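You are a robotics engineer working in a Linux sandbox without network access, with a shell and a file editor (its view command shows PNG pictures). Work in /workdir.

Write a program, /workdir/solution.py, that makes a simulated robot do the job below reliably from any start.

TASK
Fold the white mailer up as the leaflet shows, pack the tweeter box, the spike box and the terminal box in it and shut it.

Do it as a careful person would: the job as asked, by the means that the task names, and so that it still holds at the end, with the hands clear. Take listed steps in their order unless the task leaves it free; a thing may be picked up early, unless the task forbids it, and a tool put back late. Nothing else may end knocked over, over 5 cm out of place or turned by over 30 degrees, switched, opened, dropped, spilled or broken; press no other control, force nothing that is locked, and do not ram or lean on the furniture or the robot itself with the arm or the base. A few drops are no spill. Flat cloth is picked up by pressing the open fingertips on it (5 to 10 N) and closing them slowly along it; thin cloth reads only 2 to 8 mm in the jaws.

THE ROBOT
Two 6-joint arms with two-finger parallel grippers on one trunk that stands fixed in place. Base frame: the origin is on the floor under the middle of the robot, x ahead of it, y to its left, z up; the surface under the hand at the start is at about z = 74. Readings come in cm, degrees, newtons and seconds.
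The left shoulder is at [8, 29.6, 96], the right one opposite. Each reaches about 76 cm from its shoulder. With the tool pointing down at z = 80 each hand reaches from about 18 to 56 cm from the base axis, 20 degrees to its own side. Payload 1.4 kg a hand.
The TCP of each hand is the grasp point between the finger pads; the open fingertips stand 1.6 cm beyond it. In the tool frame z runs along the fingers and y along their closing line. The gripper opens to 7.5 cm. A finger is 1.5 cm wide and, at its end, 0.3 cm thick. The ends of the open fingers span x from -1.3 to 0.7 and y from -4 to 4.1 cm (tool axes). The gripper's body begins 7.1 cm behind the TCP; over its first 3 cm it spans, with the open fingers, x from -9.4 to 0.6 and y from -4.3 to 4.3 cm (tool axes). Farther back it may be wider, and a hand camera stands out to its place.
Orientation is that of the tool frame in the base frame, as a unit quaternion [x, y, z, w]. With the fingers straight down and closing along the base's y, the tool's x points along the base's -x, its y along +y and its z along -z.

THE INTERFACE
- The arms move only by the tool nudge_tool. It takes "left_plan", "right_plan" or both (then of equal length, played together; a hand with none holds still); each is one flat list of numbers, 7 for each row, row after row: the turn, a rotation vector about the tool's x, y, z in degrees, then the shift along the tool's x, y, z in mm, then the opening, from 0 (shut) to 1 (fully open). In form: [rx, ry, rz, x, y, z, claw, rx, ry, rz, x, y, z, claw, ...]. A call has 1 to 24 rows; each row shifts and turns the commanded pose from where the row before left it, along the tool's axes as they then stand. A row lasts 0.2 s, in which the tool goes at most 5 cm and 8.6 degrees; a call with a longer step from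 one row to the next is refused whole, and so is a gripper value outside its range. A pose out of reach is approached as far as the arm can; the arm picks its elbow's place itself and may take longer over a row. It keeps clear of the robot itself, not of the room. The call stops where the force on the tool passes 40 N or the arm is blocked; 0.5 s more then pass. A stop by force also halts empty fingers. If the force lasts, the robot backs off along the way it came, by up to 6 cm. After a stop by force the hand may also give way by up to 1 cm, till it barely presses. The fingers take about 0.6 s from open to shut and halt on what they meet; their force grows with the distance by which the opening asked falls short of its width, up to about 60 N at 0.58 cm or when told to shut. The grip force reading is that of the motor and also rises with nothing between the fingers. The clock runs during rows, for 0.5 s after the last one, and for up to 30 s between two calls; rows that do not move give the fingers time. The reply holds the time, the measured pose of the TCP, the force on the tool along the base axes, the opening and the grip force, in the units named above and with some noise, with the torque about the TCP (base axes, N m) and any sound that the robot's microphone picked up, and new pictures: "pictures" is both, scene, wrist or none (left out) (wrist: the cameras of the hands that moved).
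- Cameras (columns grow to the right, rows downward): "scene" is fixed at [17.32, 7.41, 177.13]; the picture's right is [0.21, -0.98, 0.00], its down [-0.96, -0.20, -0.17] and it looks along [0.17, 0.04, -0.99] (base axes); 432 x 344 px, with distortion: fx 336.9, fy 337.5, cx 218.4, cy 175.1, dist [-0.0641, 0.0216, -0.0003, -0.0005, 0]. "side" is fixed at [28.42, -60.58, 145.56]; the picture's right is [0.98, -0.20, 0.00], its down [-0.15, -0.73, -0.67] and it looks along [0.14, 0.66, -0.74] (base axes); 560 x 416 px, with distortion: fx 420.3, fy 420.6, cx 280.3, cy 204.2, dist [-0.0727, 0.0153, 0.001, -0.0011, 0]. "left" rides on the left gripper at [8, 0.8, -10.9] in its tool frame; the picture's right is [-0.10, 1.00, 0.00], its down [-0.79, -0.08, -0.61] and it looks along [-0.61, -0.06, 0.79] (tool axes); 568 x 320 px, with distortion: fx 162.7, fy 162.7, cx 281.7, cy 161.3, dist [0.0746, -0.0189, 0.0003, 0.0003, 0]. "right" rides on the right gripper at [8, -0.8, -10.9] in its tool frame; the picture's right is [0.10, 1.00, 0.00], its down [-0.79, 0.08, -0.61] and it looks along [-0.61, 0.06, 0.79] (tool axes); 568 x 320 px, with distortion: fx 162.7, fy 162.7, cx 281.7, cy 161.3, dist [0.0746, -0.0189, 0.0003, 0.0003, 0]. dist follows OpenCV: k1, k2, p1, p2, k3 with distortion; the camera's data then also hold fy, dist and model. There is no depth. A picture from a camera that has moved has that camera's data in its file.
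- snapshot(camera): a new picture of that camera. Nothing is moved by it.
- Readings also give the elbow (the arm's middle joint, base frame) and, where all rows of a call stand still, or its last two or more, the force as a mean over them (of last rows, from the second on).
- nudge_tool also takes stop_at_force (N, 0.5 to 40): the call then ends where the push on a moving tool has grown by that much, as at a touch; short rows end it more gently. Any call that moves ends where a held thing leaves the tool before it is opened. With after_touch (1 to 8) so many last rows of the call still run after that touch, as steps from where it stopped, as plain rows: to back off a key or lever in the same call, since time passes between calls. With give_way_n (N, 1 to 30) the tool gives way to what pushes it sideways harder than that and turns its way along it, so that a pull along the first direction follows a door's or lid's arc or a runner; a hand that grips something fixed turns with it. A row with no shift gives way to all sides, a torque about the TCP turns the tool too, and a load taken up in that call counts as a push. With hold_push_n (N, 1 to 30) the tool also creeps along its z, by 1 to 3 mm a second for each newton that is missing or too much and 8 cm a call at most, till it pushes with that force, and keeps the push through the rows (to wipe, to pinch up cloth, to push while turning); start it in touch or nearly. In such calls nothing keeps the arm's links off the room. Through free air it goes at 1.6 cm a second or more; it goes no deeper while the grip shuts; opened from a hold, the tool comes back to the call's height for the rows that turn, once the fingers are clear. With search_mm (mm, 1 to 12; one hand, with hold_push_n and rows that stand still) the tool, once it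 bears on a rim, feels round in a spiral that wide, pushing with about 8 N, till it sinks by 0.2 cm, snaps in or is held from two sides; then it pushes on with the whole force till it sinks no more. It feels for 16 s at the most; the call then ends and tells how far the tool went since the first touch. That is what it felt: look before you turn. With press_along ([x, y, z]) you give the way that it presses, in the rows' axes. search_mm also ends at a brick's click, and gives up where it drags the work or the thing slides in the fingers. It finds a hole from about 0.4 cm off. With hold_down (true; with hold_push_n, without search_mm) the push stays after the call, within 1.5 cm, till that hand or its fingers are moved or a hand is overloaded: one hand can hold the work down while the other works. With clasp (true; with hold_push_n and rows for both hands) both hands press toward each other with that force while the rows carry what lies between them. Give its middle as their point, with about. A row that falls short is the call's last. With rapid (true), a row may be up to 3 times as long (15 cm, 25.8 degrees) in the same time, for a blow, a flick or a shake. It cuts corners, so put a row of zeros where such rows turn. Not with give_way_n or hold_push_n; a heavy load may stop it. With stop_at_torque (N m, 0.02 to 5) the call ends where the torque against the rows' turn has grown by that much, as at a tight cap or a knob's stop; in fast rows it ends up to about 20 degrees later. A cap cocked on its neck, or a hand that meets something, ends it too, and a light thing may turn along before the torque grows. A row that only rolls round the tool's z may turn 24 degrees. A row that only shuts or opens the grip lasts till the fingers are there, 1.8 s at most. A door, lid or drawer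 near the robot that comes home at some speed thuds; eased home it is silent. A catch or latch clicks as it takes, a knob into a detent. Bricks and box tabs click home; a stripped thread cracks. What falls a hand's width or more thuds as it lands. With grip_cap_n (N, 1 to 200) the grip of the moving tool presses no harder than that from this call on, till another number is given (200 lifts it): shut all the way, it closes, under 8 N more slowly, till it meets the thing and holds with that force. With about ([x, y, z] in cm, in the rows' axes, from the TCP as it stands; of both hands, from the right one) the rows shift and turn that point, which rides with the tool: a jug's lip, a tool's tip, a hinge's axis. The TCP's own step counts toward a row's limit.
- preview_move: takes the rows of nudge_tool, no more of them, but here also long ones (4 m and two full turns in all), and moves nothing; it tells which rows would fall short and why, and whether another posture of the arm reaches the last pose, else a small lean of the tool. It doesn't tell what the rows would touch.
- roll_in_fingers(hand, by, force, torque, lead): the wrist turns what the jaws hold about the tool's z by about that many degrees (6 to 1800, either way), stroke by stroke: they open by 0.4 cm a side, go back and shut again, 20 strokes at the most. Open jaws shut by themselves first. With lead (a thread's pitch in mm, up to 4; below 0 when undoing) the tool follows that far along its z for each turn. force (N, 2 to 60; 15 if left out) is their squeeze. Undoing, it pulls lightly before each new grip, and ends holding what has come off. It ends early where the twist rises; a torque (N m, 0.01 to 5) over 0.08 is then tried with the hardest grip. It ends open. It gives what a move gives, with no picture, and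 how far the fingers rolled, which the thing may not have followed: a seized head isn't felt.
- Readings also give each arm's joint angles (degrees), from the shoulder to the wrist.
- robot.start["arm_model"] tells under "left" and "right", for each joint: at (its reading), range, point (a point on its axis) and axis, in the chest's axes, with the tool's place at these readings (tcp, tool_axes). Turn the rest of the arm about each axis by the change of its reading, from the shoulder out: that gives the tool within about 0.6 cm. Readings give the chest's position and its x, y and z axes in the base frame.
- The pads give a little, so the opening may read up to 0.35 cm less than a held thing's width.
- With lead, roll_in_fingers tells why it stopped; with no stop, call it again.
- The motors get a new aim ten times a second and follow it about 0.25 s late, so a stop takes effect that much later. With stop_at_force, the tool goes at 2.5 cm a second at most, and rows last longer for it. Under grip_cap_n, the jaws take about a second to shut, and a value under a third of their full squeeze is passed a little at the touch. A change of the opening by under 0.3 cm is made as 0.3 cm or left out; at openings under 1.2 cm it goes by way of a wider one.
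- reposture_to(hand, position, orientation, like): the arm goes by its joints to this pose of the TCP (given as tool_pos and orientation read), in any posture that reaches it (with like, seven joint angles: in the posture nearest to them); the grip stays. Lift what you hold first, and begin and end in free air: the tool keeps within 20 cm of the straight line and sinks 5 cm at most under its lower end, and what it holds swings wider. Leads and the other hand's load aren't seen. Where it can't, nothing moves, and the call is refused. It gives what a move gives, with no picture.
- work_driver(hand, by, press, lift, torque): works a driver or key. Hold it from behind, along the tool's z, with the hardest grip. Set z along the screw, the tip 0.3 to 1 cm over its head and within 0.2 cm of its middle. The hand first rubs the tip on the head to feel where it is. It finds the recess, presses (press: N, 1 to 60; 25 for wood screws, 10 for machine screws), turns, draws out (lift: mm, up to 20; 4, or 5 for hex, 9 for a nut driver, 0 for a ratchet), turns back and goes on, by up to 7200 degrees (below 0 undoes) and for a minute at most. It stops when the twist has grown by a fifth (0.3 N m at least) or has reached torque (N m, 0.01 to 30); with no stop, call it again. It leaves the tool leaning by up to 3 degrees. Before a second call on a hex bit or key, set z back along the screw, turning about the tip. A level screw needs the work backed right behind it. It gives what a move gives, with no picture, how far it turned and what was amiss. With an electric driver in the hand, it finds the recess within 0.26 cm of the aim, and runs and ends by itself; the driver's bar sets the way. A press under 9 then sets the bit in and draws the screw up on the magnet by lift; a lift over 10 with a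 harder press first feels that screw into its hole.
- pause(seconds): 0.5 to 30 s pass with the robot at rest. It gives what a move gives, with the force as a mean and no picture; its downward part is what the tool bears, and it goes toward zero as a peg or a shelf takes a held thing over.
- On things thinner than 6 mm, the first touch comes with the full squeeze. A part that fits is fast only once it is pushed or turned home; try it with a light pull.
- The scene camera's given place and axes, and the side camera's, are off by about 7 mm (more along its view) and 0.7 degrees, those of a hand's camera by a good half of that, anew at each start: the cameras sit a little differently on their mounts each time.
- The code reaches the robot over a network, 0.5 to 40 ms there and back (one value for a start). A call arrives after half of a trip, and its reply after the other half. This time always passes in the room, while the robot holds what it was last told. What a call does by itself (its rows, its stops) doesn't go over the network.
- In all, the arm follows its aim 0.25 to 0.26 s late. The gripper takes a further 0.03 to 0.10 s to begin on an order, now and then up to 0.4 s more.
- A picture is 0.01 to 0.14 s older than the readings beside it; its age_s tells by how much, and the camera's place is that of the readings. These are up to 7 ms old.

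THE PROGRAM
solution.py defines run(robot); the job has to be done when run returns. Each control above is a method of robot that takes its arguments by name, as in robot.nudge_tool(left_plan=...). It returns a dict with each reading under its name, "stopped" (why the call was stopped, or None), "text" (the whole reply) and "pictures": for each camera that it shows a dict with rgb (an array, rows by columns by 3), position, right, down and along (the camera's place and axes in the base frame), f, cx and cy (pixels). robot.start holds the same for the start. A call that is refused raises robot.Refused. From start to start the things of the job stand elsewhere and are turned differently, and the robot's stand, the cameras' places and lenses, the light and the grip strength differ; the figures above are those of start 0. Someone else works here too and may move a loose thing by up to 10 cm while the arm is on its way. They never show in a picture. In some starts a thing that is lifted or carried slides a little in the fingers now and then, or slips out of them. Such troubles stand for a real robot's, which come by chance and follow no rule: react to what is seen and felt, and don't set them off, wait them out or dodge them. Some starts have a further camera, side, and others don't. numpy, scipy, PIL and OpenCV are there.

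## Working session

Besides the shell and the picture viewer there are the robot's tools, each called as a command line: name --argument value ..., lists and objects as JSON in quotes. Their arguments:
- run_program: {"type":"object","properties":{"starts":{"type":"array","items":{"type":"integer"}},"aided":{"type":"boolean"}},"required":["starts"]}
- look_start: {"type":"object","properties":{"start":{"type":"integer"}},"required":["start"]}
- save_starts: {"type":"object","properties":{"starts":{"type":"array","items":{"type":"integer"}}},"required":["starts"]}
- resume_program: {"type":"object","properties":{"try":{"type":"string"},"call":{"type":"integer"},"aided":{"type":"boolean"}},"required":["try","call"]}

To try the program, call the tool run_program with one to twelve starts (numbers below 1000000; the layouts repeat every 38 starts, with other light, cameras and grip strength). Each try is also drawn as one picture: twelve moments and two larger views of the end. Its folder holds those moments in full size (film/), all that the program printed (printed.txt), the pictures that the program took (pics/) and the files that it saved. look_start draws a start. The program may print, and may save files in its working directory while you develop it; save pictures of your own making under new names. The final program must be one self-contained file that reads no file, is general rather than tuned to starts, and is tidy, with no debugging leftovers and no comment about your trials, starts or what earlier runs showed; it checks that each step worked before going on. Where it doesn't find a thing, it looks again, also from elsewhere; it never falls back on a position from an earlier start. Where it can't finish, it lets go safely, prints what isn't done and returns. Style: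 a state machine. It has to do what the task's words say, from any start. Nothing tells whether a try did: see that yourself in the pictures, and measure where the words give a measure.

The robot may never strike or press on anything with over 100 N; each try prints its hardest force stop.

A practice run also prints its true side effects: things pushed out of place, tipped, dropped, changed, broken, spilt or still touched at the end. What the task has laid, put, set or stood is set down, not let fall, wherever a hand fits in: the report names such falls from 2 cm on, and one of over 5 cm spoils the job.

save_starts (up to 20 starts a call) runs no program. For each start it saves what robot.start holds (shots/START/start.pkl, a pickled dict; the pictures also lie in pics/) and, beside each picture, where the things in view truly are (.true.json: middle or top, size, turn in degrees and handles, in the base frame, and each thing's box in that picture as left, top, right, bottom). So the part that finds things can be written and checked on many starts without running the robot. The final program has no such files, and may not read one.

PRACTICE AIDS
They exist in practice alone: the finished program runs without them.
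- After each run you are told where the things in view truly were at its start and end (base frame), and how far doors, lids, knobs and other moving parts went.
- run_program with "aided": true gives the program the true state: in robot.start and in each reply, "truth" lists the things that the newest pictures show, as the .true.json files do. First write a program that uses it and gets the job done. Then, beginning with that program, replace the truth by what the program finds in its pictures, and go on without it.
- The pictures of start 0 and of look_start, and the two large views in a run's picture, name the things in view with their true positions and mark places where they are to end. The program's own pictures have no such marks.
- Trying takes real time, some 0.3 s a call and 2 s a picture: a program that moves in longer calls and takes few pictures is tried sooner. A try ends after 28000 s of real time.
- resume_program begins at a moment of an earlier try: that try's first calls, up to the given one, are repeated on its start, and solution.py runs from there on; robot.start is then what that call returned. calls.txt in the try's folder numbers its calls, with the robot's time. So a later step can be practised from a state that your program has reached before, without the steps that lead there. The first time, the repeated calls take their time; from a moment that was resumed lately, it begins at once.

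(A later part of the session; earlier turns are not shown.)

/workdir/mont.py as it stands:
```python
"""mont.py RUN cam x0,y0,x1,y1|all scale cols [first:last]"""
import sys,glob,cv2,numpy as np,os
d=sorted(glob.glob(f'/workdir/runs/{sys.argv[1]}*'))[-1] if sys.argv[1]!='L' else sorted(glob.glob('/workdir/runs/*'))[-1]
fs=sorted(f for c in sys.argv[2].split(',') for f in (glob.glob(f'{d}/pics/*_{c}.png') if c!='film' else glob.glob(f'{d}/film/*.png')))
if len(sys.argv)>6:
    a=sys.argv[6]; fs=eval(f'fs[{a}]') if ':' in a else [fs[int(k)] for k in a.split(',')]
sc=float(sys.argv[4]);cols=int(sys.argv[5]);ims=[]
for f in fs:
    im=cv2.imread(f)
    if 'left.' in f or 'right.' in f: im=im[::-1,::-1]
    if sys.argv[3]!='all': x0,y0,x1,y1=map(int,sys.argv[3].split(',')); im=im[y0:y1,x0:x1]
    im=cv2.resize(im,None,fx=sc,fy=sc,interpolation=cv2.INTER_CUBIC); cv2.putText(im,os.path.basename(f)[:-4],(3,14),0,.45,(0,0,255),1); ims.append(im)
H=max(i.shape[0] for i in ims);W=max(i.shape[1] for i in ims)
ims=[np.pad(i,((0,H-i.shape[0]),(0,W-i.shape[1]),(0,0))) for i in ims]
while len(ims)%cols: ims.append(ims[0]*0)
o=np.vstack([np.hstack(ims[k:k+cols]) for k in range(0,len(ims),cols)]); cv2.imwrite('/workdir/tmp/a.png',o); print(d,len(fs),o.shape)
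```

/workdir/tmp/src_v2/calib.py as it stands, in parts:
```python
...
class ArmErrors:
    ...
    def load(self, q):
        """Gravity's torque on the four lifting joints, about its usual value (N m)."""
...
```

```bash
cd /workdir && cat tmp/mont.py && python3 tmp/mont.py 153 212 213 214 215 216 217 && cp tmp/a.png tmp/m153a.png && python3 tmp/mont.py 153 218 219 220 221 222 223 && cp tmp/a.png tmp/m153b.png
```

```text
import sys,glob,cv2,numpy as np,json,os
run=sys.argv[1]; only=sys.argv[2:]; tiles=[]
def crop(f,half,p=(40,0,78)):
    j=json.load(open(f[:-4]+'.json')); p=np.array(p)-j['position']
    u=int(j['cx']+j['f']*(p@j['right'])/(p@j['along'])); v=int(j['cy']+j['f']*(p@j['down'])/(p@j['along']))
    im=cv2.copyMakeBorder(cv2.imread(f),200,200,200,200,cv2.BORDER_CONSTANT)
    return cv2.resize(im[v+200-half:v+200+half,u+200-half:u+200+half],(200,200),interpolation=cv2.INTER_CUBIC)
for d in sorted(glob.glob(f'/workdir/runs/{run}_start*')):
    if only and d.split('start')[-1] not in only: continue
    fs=sorted(glob.glob(d+'/pics/*.png'),key=lambda f:int(os.path.basename(f).split('_')[0]))
    lefts=[k for k,f in enumerate(fs) if f.endswith('_left.png')]
    scene=lambda k:[f for f in fs[:k] if f.endswith('scene.png')][-1]
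    t=np.hstack([crop(scene(lefts[-5]),48),crop(scene(lefts[-2]),48),crop(scene(lefts[-1]),48)])
    cv2.putText(t,d.split('start')[-1],(4,18),0,0.6,(0,255,255),2); tiles.append(t)
while len(tiles)%3: tiles.append(tiles[0]*0)
cv2.imwrite('/workdir/tmp/a.png',np.vstack([np.hstack(tiles[k:k+3]) for k in range(0,len(tiles),3)]))
```

View /workdir/tmp/m153a.png

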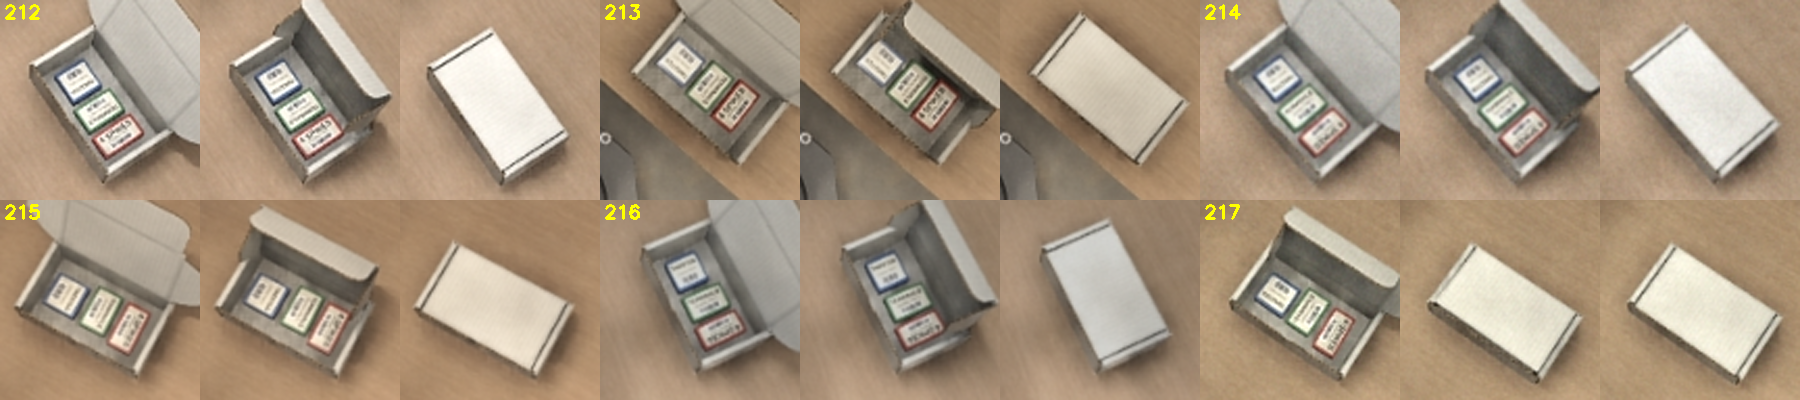

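View /workdir/tmp/m153b.png

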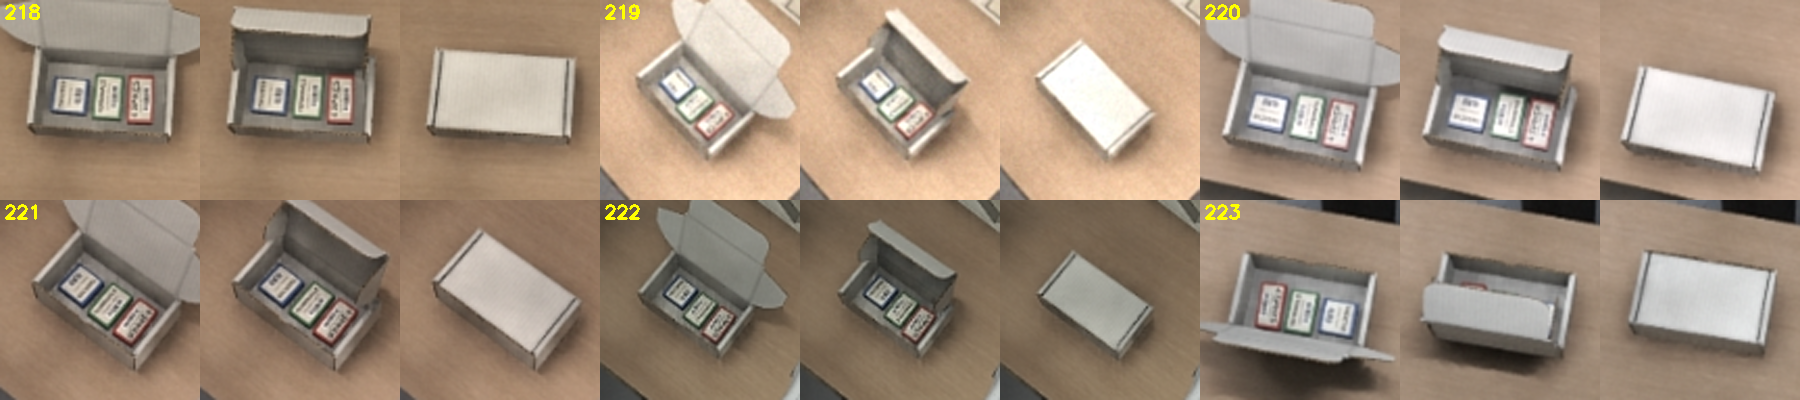

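```bash
cd /workdir && cat runs/153_start217/printed.txt; wc -l runs/153_start217/calls.txt; tail -75 runs/153_start217/calls.txt | cut -c1-170; cat src/job.py
```

```text
The mailer is folded, packed and shut.
679 runs/153_start217/calls.txt
605 1002.3 s nudge_tool
606 1003.3 s pause
607 1003.4 s snapshot
608 1003.4 s snapshot
609 1003.5 s snapshot
610 1003.6 s snapshot
611 1010.2 s nudge_tool
612 1011.1 s nudge_tool
613 1011.9 s nudge_tool
614 1016.1 s nudge_tool
615 1016.9 s nudge_tool
616 1018.0 s nudge_tool
617 1019.3 s nudge_tool
618 1020.5 s nudge_tool
619 1022.2 s nudge_tool
620 1023.0 s nudge_tool
621 1025.0 s nudge_tool
622 1026.1 s nudge_tool
623 1026.9 s nudge_tool
624 1028.8 s nudge_tool
625 1029.5 s nudge_tool
626 1030.2 s nudge_tool
627 1031.3 s pause
628 1031.4 s snapshot
629 1031.4 s snapshot
630 1033.7 s nudge_tool
631 1035.1 s nudge_tool
632 1036.0 s nudge_tool
633 1037.0 s pause
634 1037.1 s snapshot
635 1037.1 s snapshot
636 1039.2 s nudge_tool
637 1040.6 s nudge_tool
638 1041.4 s nudge_tool
639 1042.9 s nudge_tool
640 1043.6 s nudge_tool
641 1044.4 s nudge_tool
642 1045.1 s nudge_tool
643 1046.0 s nudge_tool
644 1047.5 s nudge_tool
645 1048.5 s nudge_tool
646 1049.9 s nudge_tool
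647 1052.4 s pause
648 1055.0 s nudge_tool
649 1059.4 s nudge_tool
650 1060.2 s reposture_to
651 1063.6 s nudge_tool
652 1064.3 s reposture_to
653 1065.4 s pause
654 1065.4 s snapshot
655 1065.5 s snapshot
656 1065.5 s snapshot
657 1065.6 s snapshot
658 1071.9 s nudge_tool
659 1073.0 s nudge_tool
660 1075.8 s nudge_tool
661 1078.3 s pause
662 1080.7 s nudge_tool
663 1084.6 s nudge_tool
664 1085.7 s pause
665 1085.7 s snapshot
666 1085.8 s snapshot
667 1085.8 s snapshot
668 1085.9 s snapshot
669 1092.0 s nudge_tool
670 1093.1 s nudge_tool
671 1095.9 s nudge_tool
672 1098.4 s pause
673 1100.8 s nudge_tool
674 1104.8 s nudge_tool
675 1105.8 s pause
676 1105.8 s snapshot
677 1105.9 s snapshot
678 1105.9 s snapshot
679 1106.0 s snapshot


# ---- The job

ANYWHERE = (15, 65), (-30, 35), np.arange(0, 360, 4)
TRAY = grid(np.arange(-8.5, 8.6, 0.5), np.arange(-5, 5.1, 0.5), CARD)
SHUT = 86.5
LOOKOUTS = [ASIDE, gazing(40, 36, 98, 0, 0, 0), gazing(33, 20, 103, 20, 20, 0), gazing(26, 48, 95, -120, 20, 60)]


class GiveUp(Exception):
    """The job cannot be finished."""


def squared_by(side):
    """The folds that a locked side wall holds square."""
    return dict.fromkeys([*(f"{side} {part}" for part in ("outer", "inner", "front ear", "back ear")), *WALLS.values()], 90.0)


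class Job:
    """A state machine: after each step the cameras look again, and what they show decides the next state."""
    TRIES = 8

    def __init__(self, robot):
        self.rig = Rig(robot)
        self.eyes = Eyes(self.rig)
        self.plan, self.pose = None, None
        self.folds, self.expected, self.loose = dict.fromkeys(FOLDS, 0.0), {}, set()
        self.boxes, self.packed, self.held, self.sighted = {}, set(), None, None
        self.felt, self.clicked, self.locked = Counter(), set(), set()
        self.tries, self.troubles = Counter(), 0

    def run(self):
        while state := self.next_state():
            name, *arguments = state
            key = (name, *(a for a in arguments if isinstance(a, (str, int))))
            self.tries[key] += 1
            if self.tries[key] > self.TRIES:
                raise GiveUp(f"{name.replace('_', ' ')} failed again and again")
            self.enter(name, arguments)

    def enter(self, name, arguments):
        try:
            getattr(self, name)(*arguments)
            self.troubles = 0
        except (Trouble, self.rig.robot.Refused) as trouble:
            print(f"{name.replace('_', ' ')}: {trouble}")
            self.troubles += 1
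            self.recover()
        if self.plan:
            self.look()

    def next_state(self):
        folds = self.folds
        if not self.plan:
            return ("survey",)
        for name in (n for n in GOODS if n not in self.packed and n not in self.boxes and not self.tries["seek", n]):
            return ("seek", name)
        if min(folds["front"], folds["back"]) < 72 and not self.locked:
            slack = 2.5 + 0.5 * self.tries["turn_blank",]
            if max(folds["front"], folds["back"]) < 10 and not self.lies_at(self.plan.across, slack, 2.5 * slack):
                return self.clearing("turning") or ("turn_blank",)
            return self.clearing("walls") or (("raise_front",) if folds["front"] < 10 else ("raise_back",) if self.tuck_height() < 1.6
                                              else ("stand_back",) if folds["back"] < 72 else ("stand_front",))
        slack = 1.8 + 0.3 * self.tries["slide",]
        if folds["lid"] < 10 and not self.lies_at(self.plan.facing, slack, 2.2 * slack):
            return self.clearing("sliding") or ("slide",)
        for side in (s for s in HANDS[::-1] if s not in self.locked):
            if self.stands(side):
                return ("press_side", side)
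            if min(folds[f"{side} {wall} ear"] for wall in WALLS.values()) < 65:
                return self.clearing("sides") or ("turn_ears", side)
        for side in (s for s in HANDS[::-1] if s not in self.locked):
            return self.clearing("sides") or ("roll_side", side)
        for name in (n for n in GOODS if n not in self.packed):
            return ("seek", name) if name not in self.boxes else self.clearing("packing") or ("pack", name)
        if folds["lid"] > 61:
            return None if folds["lid"] > SHUT else ("press_shut",)
        if folds["lid"] > 47:
            raise GiveUp("the tuck has come down outside the front wall")
        if folds["tuck"] < 45 and max(folds["left wing"], folds["right wing"]) < 45:
            return ("bend_tuck",)
        for side in (s for s in HANDS if folds[f"{s} wing"] < 85 and folds["lid"] < 10):
            return ("turn_wing", side)
        return ("shut",)

    # What is known of the table

    def lies_at(self, goal, distance, angle):
        return (np.array(gap(self.pose, goal)) < (distance, angle)).all()

    def tuck_height(self):
        return apply(panel_frames(self.folds)["tuck"], [0, 31.3, 0])[2]

    def stands(self, side):
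        return self.folds[f"{side} outer"] > 80

    def bench(self):
        return Bench(self.rig, self.plan.table, placed(self.pose, self.folds), self.boxes, min(self.troubles, 3))

    def clearing(self, stage):
        bench, (now, later) = self.bench(), self.plan.needs(stage, self.pose)
        for name in self.boxes:
            move = self.tries["park", name] + self.tries["draw", name] < 6 and bench.clearing(name, now, later, stage == "packing")
            if move:
                return move[0], name, move[1:]
        return None

    def look(self):
        """Finds the mailer and the loose boxes anew, if need be with the hands elsewhere."""
        for lookout in [None, REST, *LOOKOUTS[1:3]]:
            if lookout is not None:
                self.look_from(lookout)
            views = self.eyes.look(*self.eyes.fixed, *HANDS)
            if self.follow_mailer(views, self.loose, False) or self.follow_mailer(views, self.loose, True):
                break
        else:
            raise GiveUp("the mailer is not to be seen lying on the table")
        if lookout is not None:
            self.look_from(REST)
        for side in self.clicked - self.locked:
            if self.stands(side):
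                self.locked.add(side)
                self.loose -= set(squared_by(side))
                self.folds.update(squared_by(side))
        self.clicked = set()
        self.follow_boxes(views)

    def look_from(self, lookout):
        try:
            self.rig.travel({hand: inverse(self.rig.work) @ mirrored(lookout, hand) for hand in HANDS}, 0)
        except Trouble:
            self.recover()

    def follow_mailer(self, views, loose, wide):
        """Takes the mailer's pose and folds from the views; tells whether they show it well enough."""
        views = [view for view in views if view.camera != "side"]
        guess = self.pose if self.loose or self.expected else search_blank(views, *ANYWHERE)
        pose, folds, quality = Tracker(views).track(guess, self.folds, self.expected, loose, wide)
        if quality < 0.13:
            return False
        self.rig.work = self.pose = pose
        self.folds, self.loose, self.expected = folds, self.loose | set(self.expected), {}
        return True

    def glance(self, hand, held):
        """Given the angles at which a hand holds lid and tuck for each way that its place may be off, finds the true ones."""
        tracker = Tracker(self.eyes.look("scene", hand))
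        pose, guess = tracker.likeliest([(self.pose @ frame(p=off * Y), {**self.folds, "lid": lid, "tuck": tuck})
                                         for off, (lid, tuck) in held.items()])
        _, folds, quality = tracker.track(pose, guess, {}, ("lid", "tuck"), False)
        return folds if quality > 0.07 and abs(folds["tuck"] - guess["tuck"]) < 14 else dict(zip(("lid", "tuck"), held[min(held, key=abs)]))

    def follow_boxes(self, views):
        """Seeks each box that is not packed: in the tray, once that is made, and on the table."""
        bench, table = self.bench(), self.plan.table
        for name in (name for name in GOODS if name not in self.packed and name != self.sighted):
            if len(self.locked) == 2 and spot_box(views, bench.frames, name, apply(self.pose, TRAY))[1] > 0.03:
                self.packed.add(name)
                self.boxes.pop(name, None)
            elif (found := find_box(views, bench.frames, name, CELLS, (table.inside > 0) & (table.room > 0))) is not None:
                self.boxes[name] = bench.laid(name, found)
        self.sighted = None

    def undone(self):
        steps = {"folding the tray": len(self.locked) == 2, **{f"packing the {name}": name in self.packed for name in GOODS},
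                 "shutting the lid": self.folds["lid"] > SHUT}
        return [step for step, done in steps.items() if not done]

    def sight_box(self, hand, name):
        """From above a box, looks until it lies still; gives its pose, turned as near as may be to the known one."""
        known, last = self.boxes[name], None
        for _ in range(5):
            around = known[:3, 3] + grid(np.arange(-12, 12.1, 0.75), np.arange(-12, 12.1, 0.75), 0)
            found = find_box(self.eyes.look(hand), placed(self.pose, self.folds), name, around)
            if found is None:
                del self.boxes[name]
                raise Trouble(f"the {name} is not where it was")
            found = min((found @ frame(turn(Z, a)) for a in like_turns(name)), key=lambda pose: gap(pose, known)[1])
            if last is not None and gap(found, last)[0] < 0.35:
                self.boxes[name] = found
                if gap(found, known)[0] < 2 and gap(found, known)[1] < 12:
                    return found
                self.sighted = name
                break
            last = found
        raise Trouble(f"the {name} has moved")

    def recover(self):
        """Sets down what is held, lets go, and takes both hands up and out of the way."""
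        rig = self.rig
        rig.work = np.eye(4)
        try:
            if self.held and holds(rig, *self.held[:2]):
                hand, name, T = self.held
                rig.travel({hand: [shifted(rig.pose(hand), z=3), shifted(T, z=10), shifted(T, z=3)]})
                set_down(rig, hand, name, T, JAWS)
            self.held = None
            for hand in sorted(HANDS, key=lambda hand: -rig.tip(hand)[2]):
                if gap(rig.pose(hand), mirrored(REST, hand))[0] > 3 or rig.arms[hand].opening > 0.5:
                    with suppress(Trouble):
                        let_go(rig, hand)
            rest(rig, *HANDS)
        except (Trouble, rig.robot.Refused) as trouble:
            print(f"letting go: {trouble}")

    # The states

    def survey(self):
        rig, eyes = self.rig, self.eyes
        rig.travel({hand: mirrored(ASIDE, hand) for hand in HANDS}, 0)
        fixed, close = eyes.look(*eyes.fixed), []
        blank = search_blank(fixed, *ANYWHERE)
        blank = fit_mailer(fixed[:1], blank, {}, {}, (8, 4, 3))[0]
        for T in CALIBRATION_POSES:
            rig.travel({hand: mirrored(T, hand) for hand in HANDS})
            close += eyes.look(*HANDS)
        rest(rig, *HANDS)
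        self.pose = eyes.calibrate(close, fixed, blank)
        self.plan = Plan(Table(fixed + close, self.pose))
        self.follow_boxes(fixed + close)

    def seek(self, name):
        for T in LOOKOUTS:
            self.look_from(T)
            self.follow_boxes(self.eyes.look(*self.eyes.fixed, *HANDS))
            if name in self.boxes:
                self.tries["seek", name] = 0
                break
        rest(self.rig, *HANDS)

    def pick_up(self, hand, name, grip):
        self.rig.work = np.eye(4)
        self.rig.travel({hand: way_down(self.rig, hand, self.boxes[name] @ grip)}, JAWS)
        T = self.sight_box(hand, name) @ grip
        self.held = hand, name, T
        return take(self.rig, hand, name, T)

    def park(self, name, move):
        hand, grip, put = move
        put = shifted(put, z=self.pick_up(hand, name, grip))
        self.rig.travel({hand: self.bench().carrying(hand, self.held[2], put)})
        set_down(self.rig, hand, name, put, JAWS)
        self.held, self.boxes[name] = None, put @ inverse(grip)
        lift_off(self.rig, hand, 6)
        rest(self.rig, hand)

    def draw(self, name, move):
        self.rig.work = np.eye(4)
        hand, way = move
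        del self.boxes[name]
        slide_fingers(self.rig, {hand: (way, [0 * Z] * len(way))})

    def turn_blank(self):
        self.rig.work = np.eye(4)
        slide_fingers(self.rig, squeezing(self.bench(), self.plan.drags(self.pose)))

    def raise_front(self):
        self.expected = {"front": 18}
        self.felt["front"] = pry_front(self.rig)

    def raise_back(self):
        self.expected = {"back": 5, "lid": 10}
        self.felt["back"] = pry_back(self.rig)

    def stand_back(self):
        self.expected = {"back": 85, "lid": -17}
        fold_back(self.rig, self.felt["back"], self.folds["back"] > 45)
        self.folds.update({f"{side} back ear": -36.0 for side in SIDES})

    def stand_front(self):
        self.expected = {"front": 88}
        fold_front(self.rig, self.felt["front"])
        self.folds.update({f"{side} front ear": -36.0 for side in SIDES})

    def slide(self):
        self.loose |= {name for name in FOLDS if name.endswith("ear") and name.split()[0] not in self.locked}
        slide_by_front_wall(self.rig, self.folds["front"], self.plan.facing)
        self.pose = self.plan.facing

    def turn_ears(self, side):
        hold_for_side(self.rig, SIDES[side], 1)
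        for e, wall in WALLS.items():
            if self.folds[f"{side} {wall} ear"] < 65:
                self.expected[f"{side} {wall} ear"] = 88
                fold_ear(self.rig, SIDES[side], e)
        rest(self.rig, side)
        leave_the_tray(self.rig, SIDES[side])

    def roll_side(self, side):
        rig, s, inner = self.rig, SIDES[side], f"{side} inner"
        hold_for_side(rig, s)
        if self.folds[inner] < 6:
            self.expected = {inner: 12}
            self.felt[side] = pry_side(rig, s)
            rest(rig, side)
            self.follow_mailer(self.eyes.look("scene", side), (), False)
        if self.folds[inner] >= 6:
            self.expected = squared_by(side)
            with self.listening(side):
                roll_side(rig, s, self.felt[side], self.folds[f"{side} outer"] > 30)
                lock_side(rig, s, self.felt[side])
        leave_the_tray(rig, s)

    def press_side(self, side):
        rig, s = self.rig, SIDES[side]
        hold_for_side(rig, s)
        with self.listening(side):
            straddle_side(rig, s)
            lock_side(rig, s, self.felt[side])
        if self.tries["press_side", side] > 1:
            self.clicked.add(side)
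        leave_the_tray(rig, s)

    @contextmanager
    def listening(self, side):
        clicks = self.rig.clicks
        try:
            yield
        finally:
            if self.rig.clicks > clicks:
                self.clicked.add(side)

    def pack(self, name):
        rig, choice = self.rig, self.bench().packing_grip(name, self.boxes[name])
        if not choice:
            raise Trouble(f"no hand can take the {name}")
        hand, grip = choice
        high, lean = self.pick_up(hand, name, grip), math.degrees(math.acos(-grip[2, 2]))
        rig.travel({hand: self.bench().carrying(hand, self.held[2], self.pose @ shifted(beside_the_tray(SIDES[hand], lean), z=-3))})
        rig.work = self.pose
        put_in_the_tray(rig, hand, name, lean, high)
        self.held = None

    def bend_tuck(self):
        self.expected = {"tuck": 56}
        crease_tuck(self.rig, 1, self.folds["lid"])

    def turn_wing(self, side):
        self.expected = {f"{side} wing": 95, "lid": -13}
        fold_wing(self.rig, SIDES[side], self.folds["lid"])

    def shut(self):
        self.expected = {"lid": 25, "tuck": 68}
        if shut_lid(self.rig, 1, self.folds["lid"], self.folds["tuck"], 0.35 * min(self.tries["shut",], 2), self.glance):
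            self.expected = {"lid": 91, "tuck": 88}

    def press_shut(self):
        self.expected = {"lid": 91, "tuck": 88}
        press_lid(self.rig, 1, self.folds["lid"])


def run(robot):
    job = Job(robot)
    try:
        job.run()
        print("The mailer is folded, packed and shut.")
    except (GiveUp, robot.Refused) as reason:
        job.recover()
        print(f"Stopped, because {reason}. Not done: {', '.join(job.undone())}.")
```

```bash
cd /workdir && ls runs/153_start217/pics | tail -40 | grep png; sed -n 95,175p src/lid.py
```

```text
649_scene.png
650_side.png
651_left.png
652_right.png
670_scene.png
671_right.png
676_scene.png
677_right.png
696_scene.png
697_side.png
698_left.png
699_right.png
707_scene.png
708_side.png
709_left.png
710_right.png
718_scene.png
719_side.png
720_left.png
721_right.png
def behind_the_tray(s):
    """A way for the hand of side s to where its fingers brace the back wall."""
    return [tip_at([s * x, y, z], turn(Y, -s * 25) @ side_on(s, lean), (0.6, 0))
            for x, y, z, lean in ((16, 3, 12, 95), (13, 7.3, 5, 92), (8, 7.3, 4.5, 86), (1.5, 7.2, 4.5, 82), (1.5, 6.25, 4.5, 82))]


class Astride:
    """A hand with one finger on the tuck and one on the lid. It learns the force with which the card pushes it off its way."""

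    def __init__(self, rig, s):
        self.rig, self.s, self.hand = rig, s, HAND_AT[s]
        self.force, self.back = np.zeros(3), 0.0

    def row(self, key, force):
        T, opening = astride(self.s, *key)
        return self.rig.pushing(self.hand, shifted(T, y=self.back), force), opening

    def follow(self, *keys, press=0.0):
        self.rig.move({self.hand: [self.row(key, -press * (Z + 0.2 * Y)) for key in keys]}, step=1.2)

    def steer(self, *keys, tries=3, within=0.35):
        for key in keys:
            turned = turn(X, key[0])
            place, *pushed = (apply(self.row(key, force)[0], [0, 0, TIP]) for force in (0 * X, X, Y, Z))
            for _ in range(tries):
                self.rig.move({self.hand: self.row(key, turned @ self.force)}, step=1.2)
                miss = place - self.rig.tip(self.hand)
                more = 0.7 * np.linalg.solve((np.array(pushed) - place).T, miss)
                self.force = turned.T @ np.clip(turned @ self.force + more, [-2, -3, -13], [2, 5, 2])
                if np.linalg.norm(miss[1:]) < within:
                    break

    def angles(self, off):
        """The angles of lid and tuck if both lie against the fingertips, and the hand is so far off along the mailer's y."""
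        def bearing(offset):
            return math.degrees(math.atan2(-offset[0], offset[1]) + CARD / 2 / np.linalg.norm(offset))

        T, half = shifted(self.rig.pose(self.hand), y=-off), self.rig.arms[self.hand].opening / 2
        front, back = sorted((apply(T, [0.3, k * half, TIP])[1:] for k in (-1, 1)), key=lambda tip: tip[0])
        lid = bearing(back - LID_HINGE)
        return lid, bearing(front - apply(lid_frames(lid)["lid"], [0, 24.66, CARD / 2])[1:]) - lid


def shut_lid(rig, s, lid, tuck, ahead, glance):
    """While the other hand braces the tray, draws the lid down by its tuck, steers that behind the front wall and presses.

    Tells whether the tuck went in; if it does not, the lid is let rise again."""
    hand, holder, fingers = HAND_AT[s], HAND_AT[-s], Astride(rig, s)
    keys = [(lid + max((42 - lid) * u, least), tuck + (112 - tuck) * v, 4.6, *rear) for u, least, v, *rear in (
        (0, 0, 0, None, 5, JAWS), (0.24, 4, 0.17, None, 0, JAWS), (0.39, 6, 0.43, None, -5, JAWS), (0.54, 4, 0.76, None, -8, 7),
        (0.69, 1, 0.88, 3.9), (0.83, 0, 0.95, 4.8), (1, -5, 1, 5.5))]
    behind = shifted(astride(s, *keys[0])[0], *-1.7 * lid_frames(lid, tuck)["tuck"][:3, 2])
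    *way, braced = behind_the_tray(-s)

    def bent_in(key, least, most):
        for _ in range(5):
            fingers.steer(key, within=0.25)
            seen = glance(hand, {off: fingers.angles(off) for off in np.arange(-1.2, 1.3, 0.1)})
            if seen["lid"] < 30 or least < seen["tuck"] < most:
                return seen["lid"] > 30
            fingers.back += np.clip(0.065 * (TUCKED_IN - seen["tuck"]), -0.6, 0.6)
        return False

    rig.travel({holder: way}, 0)
    rig.move({holder: braced}, step=0.6)
    rig.settle(holder, braced, 1, 0.15, Y)
    rig.travel({hand: [shifted(behind, x=s * 14, y=-3, z=2), shifted(behind, x=s * 3, z=1)]}, JAWS)
    rig.settle(hand, behind, 1, 0.3)
    fingers.follow(keys[0])
    fingers.steer(*keys[1:3], tries=1)
    fingers.back = -ahead
    fingers.steer(*keys[3:-1])
    if tucked := bent_in(keys[-1], 107, 118.5) and bent_in((49, 113, 4.4, 5.5), 111.5, 180):
        fingers.steer((56, 113, 4, 5.5), (63, 109, 3.3, 5.4), tries=2)
        fingers.steer((72, 100, 2.6, 5.3), tries=5)
        tucked = fingers.angles(fingers.back)[0] > 66
    if tucked:
        fingers.follow((73, 100, 4, 6, 2, 6.6), (76, 100, 4, 6, -10, JAWS), press=5)
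        fingers.follow((82, 90, 4, 5.7, -12, JAWS), (90, 90, 4, 5.5, -12, JAWS), press=5)
        fingers.follow((90, 90, 4, 5.5, -12, JAWS), press=16)
        rig.call("pause", seconds=2)
```

```bash
cd /workdir && cat > tmp/v217.py <<'E'
import cv2,json,numpy as np
d='/workdir/runs/153_start217/pics/'
def crop(f,half,p=(39,0,79)):
    j=json.load(open(f[:-4]+'.json')); p=np.array(p)-j['position']
    u=int(j['cx']+j['f']*(p@j['right'])/(p@j['along'])); v=int(j['cy']+j['f']*(p@j['down'])/(p@j['along']))
    im=cv2.copyMakeBorder(cv2.imread(f),200,200,200,200,cv2.BORDER_CONSTANT)
    return cv2.resize(im[v+200-half:v+200+half,u+200-half:u+200+half],(330,330),interpolation=cv2.INTER_CUBIC)
rows=[]
for n in (696,707,718):
    rows.append(np.hstack([crop(d+'%d_scene.png'%n,48),crop(d+'%d_side.png'%(n+1),70),crop(d+'%d_left.png'%(n+2),70),crop(d+'%d_right.png'%(n+3),70)]))
cv2.imwrite('/workdir/tmp/a.png',np.vstack(rows))
E
python3 tmp/v217.py; sed -n 175,215p src/lid.py
```

```text
        rig.call("pause", seconds=2)
    else:
        fingers.follow(*keys[:2:-1])
        rig.move({hand: [JAWS] * 2})
    lift_off(rig, hand, 10)
    rest(rig, hand, by_way_of=[shifted(rig.aim(hand), x=s * 14, z=1)])
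    rest(rig, holder, by_way_of=way[::-1])
    return tucked


def press_lid(rig, s, lid):
    """Presses a lid that stands ajar home by its front edge."""
    hand, R = HAND_AT[s], aimed(leaning(-s * X, 10), s * X)
    ajar, home = (standing(apply(lid_frames(angle)["lid"], [0, 23, 0]), R) for angle in (lid, 90))
    rig.travel({hand: [shifted(ajar, x=s * 14, z=8), shifted(ajar, z=4)]}, 0)
    rig.move({hand: ajar}, step=1.5)
    rig.move({hand: rig.pushing(hand, home, -22 * Z)}, step=0.8)
    rig.call("pause", seconds=2)
    lift_off(rig, hand, 8)
    rest(rig, hand, by_way_of=[shifted(rig.aim(hand), x=s * 14, z=2)])
```

View /workdir/tmp/a.png

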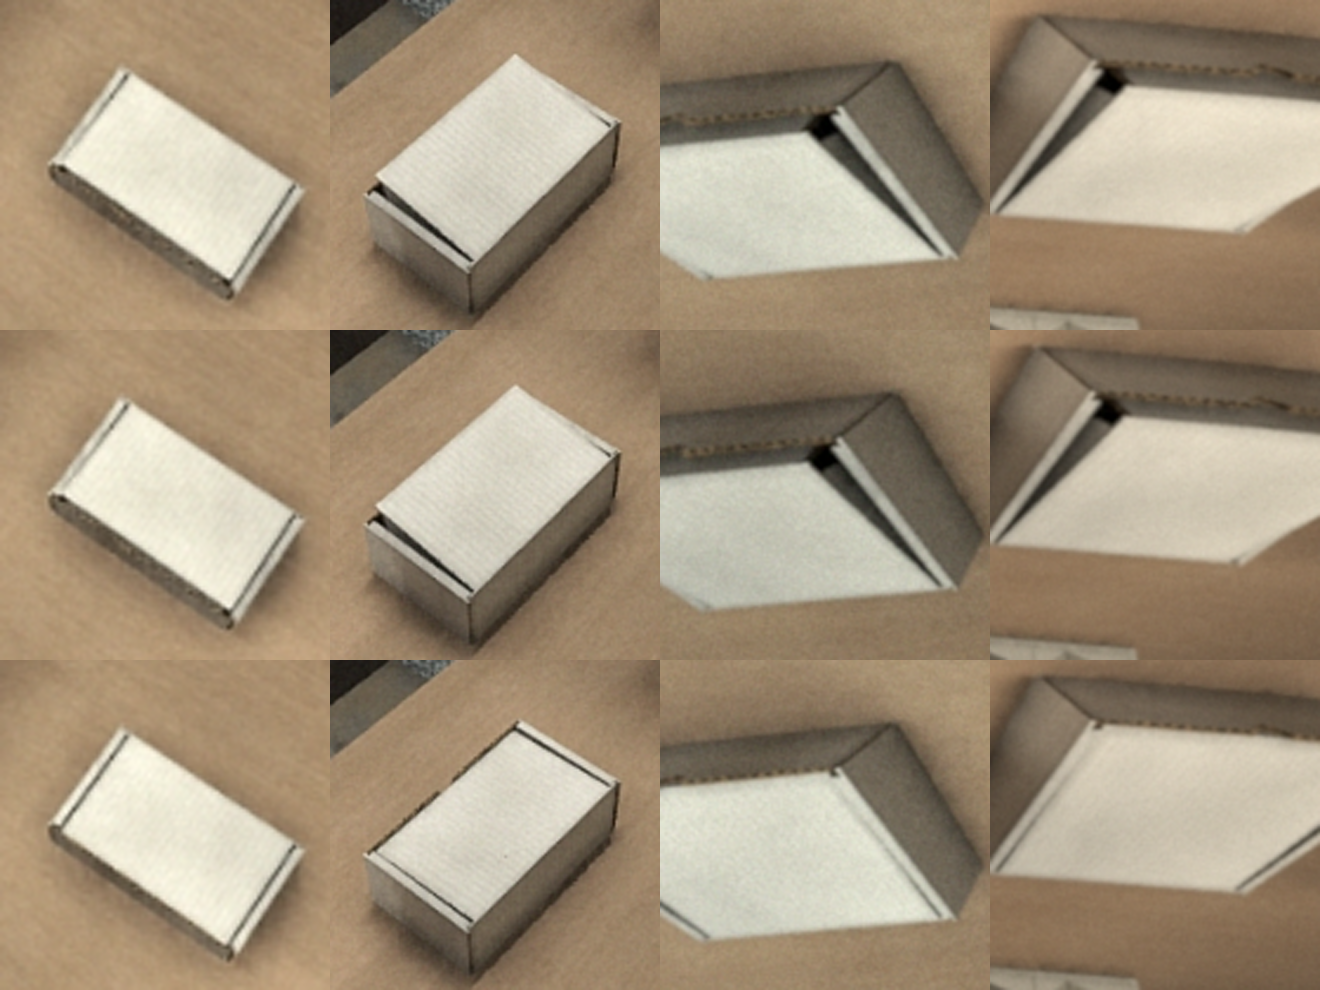

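```bash
cd /workdir && sed -n 150,300p src/pack.py; cat off.py; cat src/goods.py
```

```text
        return next(((hand, way) for way in (self.following(hand, *touch) for touch in choices) if len(way) > 4), None)

    def clearing(self, name, now, later, must_grip):
        """The move, if any, that takes a box out of the cells that are needed, or makes it fit to be packed."""
        def clear_of(busy):
            return value_at(distance_from(busy), rim_of(name, self.boxes[name])).min() > 0

        fit = self.packing_grip(name, self.boxes[name]) is not None
        if fit and clear_of(later):
            return None
        urgent, flat = not clear_of(now) or must_grip and not fit, self.frames[:, 2, 2].min() > 0.9
        if any(self.takes(hand, name) for hand in HANDS):
            goals = [later] if not urgent else [later, np.abs(CELLS[..., 1]) > 9, now] if flat else [later, now]
            parked = next((("park", *move) for move in (self.parking(name, busy) for busy in goals) if move), None)
            if parked or not urgent:
                return parked
        return next((("draw", *move) for move in (self.drawing(name, busy) for busy in (later, now, self.card)) if move), None)


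def way_down(rig, hand, T):
    """Poses by way of which a hand comes to hover above a pose; near the arm's foot they lie farther out."""
    arm = rig.arms[hand]
    out = arm.outward(T[:3, 3])
    near = np.clip(28 - (T[:3, 3] - arm.kin.points[0]) @ out, 0, 8)
    return [shifted(T, *10 * Z + 0.8 * near * out), shifted(T, *5 * Z + 0.25 * near * out)]


def take(rig, hand, name, T):
    """Comes down on a box, grips it and lifts it; gives how far above the planned pose it was gripped."""
    rig.move({hand: [way_down(rig, hand, T)[-1], shifted(T, z=0.6)]}, step=1.5)
    rig.settle(hand, T, 2, 0.15)
    rig.move({hand: [0] * 2}, grip_cap_n=25)
    high = rig.pose(hand)[2, 3] - T[2, 3]
    rig.move({hand: [0 if holds(rig, hand, name) else JAWS, shifted(rig.aim(hand), z=3.5)]}, step=1.5)
    check_held(rig, hand, name)
    return high


def holds(rig, hand, name):
    return rig.arms[hand].claw == 0 and -0.7 < rig.arms[hand].opening - GOODS[name][1] < 1.2


def check_held(rig, hand, name):
    if not holds(rig, hand, name):
        raise Trouble(f"the {name} is not in the fingers")


def set_down(rig, hand, name, T, opening):
    rig.move({hand: shifted(T, z=0.8)}, step=1.5, patience=0)
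    check_held(rig, hand, name)
    rig.settle(hand, shifted(T, z=0.15), 2, 0.15)
    rig.move({hand: [opening] * 2}, grip_cap_n=200)


def beside_the_tray(s, lean=24):
    return tip_at([s * 24, -1, 6], aimed(leaning(Y, lean), -Y))


def put_in_the_tray(rig, hand, name, lean, high):
    """Takes the held box over the side wall and sets it down in its slot, the fingers leaning away from the near wall."""
    s, (x, tilt, drop), (_, width, tall) = SIDES[hand], SLOTS[name], GOODS[name]
    z = CARD + tall - GRIP_HEIGHT + high + drop + abs(cos_sin(tilt)[1]) * width / 2
    T = tip_at([x, 0.4, z], turn(Y, -tilt) @ aimed(leaning(Y, lean), -Y))
    rig.travel({hand: [shifted(beside_the_tray(s, lean), x=-s * 7, z=5), shifted(T, y=-0.5, z=9.5)]})
    check_held(rig, hand, name)
    rig.move({hand: shifted(T, z=3)}, step=2, patience=0)
    rig.settle(hand, shifted(T, z=2.5), 1, 0.15)
    set_down(rig, hand, name, T, width + 0.5)
    here = rig.aim(hand)
    rig.move({hand: [shifted(here, *-2 * here[:3, 2]), shifted(here, -1.5 * np.sign(tilt), -1, 10)]}, step=2)
    rest(rig, hand, by_way_of=[shifted(beside_the_tray(s), y=-2, z=8)])
"""offline helpers"""
import sys,time,pickle,glob,os; sys.path[:0]=['/workdir']
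import tl
for f in 'kin calib mailer view outline track rig eyes table goods fold lid plan pack job'.split():
    if os.path.exists(f'/workdir/src/{f}.py'): exec(compile(open(f'/workdir/src/{f}.py').read(),f'src/{f}.py','exec'))
np.set_printoptions(precision=2,suppress=True,linewidth=170)
def unpack(d):
    v=View.__new__(View); v.__dict__.update(d); v.rgb=v.rgb.astype(np.float32)+4; v.wood=np.array([.37,.03]); return v
def setup(st):
    class R: start=tl.start(st)
    g=Rig(R); return g,Eyes(g)
def survey(st,run='078'):
    g,e=setup(st); V=[e.place(unpack(d)) for d in pickle.load(open(f'/workdir/runs/{run}_start{st}/views.pkl','rb'))]
    F=[v for v in V if v.camera not in HANDS]; H=[v for v in V if v.camera in HANDS]
    c=f'/workdir/tmp/cal_{run}_{st}.pkl'
    if os.path.exists(c):
        x,e.fixed,B=pickle.load(open(c,'rb'))
        for h in HANDS: g.arms[h].errors.x=x[h]
        for v in V: e.place(v)
    else:
        B=search_blank(F,(15,65),(-30,35),np.arange(0,360,4)); B=fit_mailer(F[:1],B,{},{},(8,4,3))[0]
        B=e.calibrate(H,F,B); pickle.dump(({h:g.arms[h].errors.x for h in HANDS},e.fixed,B),open(c,'wb'))
    x,y,a=tl.flatpose(tl.truth(st)); M=level(x,y,np.degrees(a))
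    return g,e,F,H,B,B@inverse(M)
class Unp(pickle.Unpickler):
    def persistent_load(s,i): return None if i=='robot' else globals().get(i) or globals()[i.replace('Dev','')]
def ck(run,n): return Unp(open(glob.glob(f'/workdir/runs/{run}/ck_{n}.pkl')[0],'rb')).load()
def look(run,n=None):
    d=pickle.load(open(run if n is None else f'/workdir/runs/{run}/look_{n:03d}.pkl','rb'))
    d['views']=[unpack_png(v) for v in d['views']]; return d
def unpack_png(d):
    v=View.__new__(View); v.__dict__.update(d); v.rgb=cv2.imdecode(v.rgb,1).astype(np.float32)+4; return v


# ---- Finding the boxes

GOODS = {"tweeter box": (5.6, 5.6, 1.8), "spike box": (7.5, 4.0, 1.6), "terminal box": (7.0, 4.5, 1.6)}


def footprint(name, margin=0.0):
    a, b = np.array(GOODS[name][:2]) / 2 + margin
    return np.array([(-a, -b, 0), (a, -b, 0), (a, b, 0), (-a, b, 0)])


def box_colour(view, rgb, name):
    """How far colours are those of a box: red for the spikes, green for the terminals, blue for the tweeter."""
    red, green = view.tint(rgb + 8)
    amount = {"spike box": np.minimum(red - 0.05, -1.5 * green - 0.1), "terminal box": np.minimum(green - 0.12, -red),
              "tweeter box": np.minimum(-red - 0.48, -red - 0.3 - green)}[name]
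    return np.clip(amount / 0.3, 0, 1) * (rgb.max(-1) > 25)


def box_ink(view, name, centre):
    """A picture that is bright on the box near a place: by not being wood, and by its colour, filled in over the label."""
    colour, other = box_colour(view, view.rgb, name), view.unlike_wood(view.rgb)
    near, filled = np.zeros((2, *colour.shape), np.uint8)
    cv2.fillConvexPoly(near, cv2.convexHull(view.project(centre + grid([-7, 7], [-7, 7], 0)).reshape(-1, 2).astype(np.int32)), 1)
    labels = cv2.connectedComponents(near * (colour > 0.1) * (other > 0.6))[1]
    amounts = np.bincount(labels.ravel(), (colour * (labels > 0)).ravel())
    if amounts.max() > 0:
        cv2.fillConvexPoly(filled, cv2.convexHull(cv2.findNonZero(np.uint8(amounts[labels] > 0.1 * amounts.max()))), 1)
    return ((np.maximum(colour, filled * other) + other) / 2).astype(np.float32)


def box_match(view, ink, name, poses, height, offsets):
    """For poses (x, y, yaw), how well a box's outline parts its colour from what lies round it."""
    corners, tall = footprint(name), GOODS[name][2]
    rim = np.linspace(corners, np.roll(corners, -1, 0), 8)[1:-1].reshape(-1, 3) @ [1, 1j, 0]
    outs = np.tile([-1j, 1, 1j, -1], 6)
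    spin = np.exp(1j * np.radians(poses[:, 2:]))
    rim, outs = rim * spin + poses[:, :1] + 1j * poses[:, 1:2], outs * spin
    facing = ((complex(*view.pose[:2, 3]) - rim) * outs.conj()).real > 0
    z = np.where(facing, height, height + tall)

    def ink_at(offset):
        p = rim + offset * outs
        return view.sample(view.project(np.stack([p.real, p.imag, z], -1)), ink)

    return np.mean([(ink_at(-offset) - ink_at(offset)).mean(1) for offset in offsets], 0)


def in_sight(view, frames, points):
    """Which points a view shows from above, past the robot and the mailer."""
    seen = view.sees(points) & view.looks_down_on(points)
    seen[seen] = card_on_sight(frames, view.pose[:3, 3], points[seen]) < 0
    return seen


def spot_box(views, frames, name, points, allowed=True):
    """Over a grid of places on the level where a box would lie: where its colour is seen most, and how much of it."""
    raised = points + Z * GOODS[name][2] / 2
    seen = np.array([in_sight(view, frames, raised) for view in views])
    colour = np.array([box_colour(view, view.sample(view.project(raised)), name) for view in views])
    votes = cv2.GaussianBlur((colour * seen).sum(0) / np.maximum(seen.sum(0), 1) * allowed, (0, 0), 2.5 / math.dist(*points[:2, 0]))
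    return raised.reshape(-1, 3)[votes.argmax()], votes.max()


def find_box(views, frames, name, points, allowed=True):
    """Seeks a box over a grid of places on the level where it would lie; gives its pose, or None."""
    height, (centre, amount) = points[0, 0, 2], spot_box(views, frames, name, points, allowed)
    if amount < 0.015:
        return None
    around = centre + grid([-3, 0, 3], [-3, 0, 3], 0)
    worth = [in_sight(view, frames, around).mean() ** 2 * view.focal[0] / np.linalg.norm(view.pose[:3, 3] - centre) for view in views]
    chosen = [(views[k], worth[k]) for k in np.argsort(worth)[::-1][:4] if worth[k] > 0.3 * max(worth)]
    if not chosen:
        return None
    inks = [box_ink(view, name, centre) for view, _ in chosen]
    best, score = np.array([*centre[:2], 0.0]), 0.0
    for shift, swing, counts, offsets in ((4, 85, (17, 18), (0.3, 0.7)), (0.6, 9, (9, 9), (0.15, 0.3)), (0.15, 2, (5, 7), (0.15, 0.3))):
        steps = np.linspace(-shift, shift, counts[0])
        poses = best + np.stack(np.meshgrid(steps, steps, np.linspace(-swing, swing, counts[1])), -1).reshape(-1, 3)
        scores = sum(w * box_match(view, ink, name, poses, height, offsets) for (view, w), ink in zip(chosen, inks))
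        best, score = poses[scores.argmax()], scores.max() / sum(w for _, w in chosen)
    return shifted(level(*best), z=height - TABLE) if score > 0.2 else None
```

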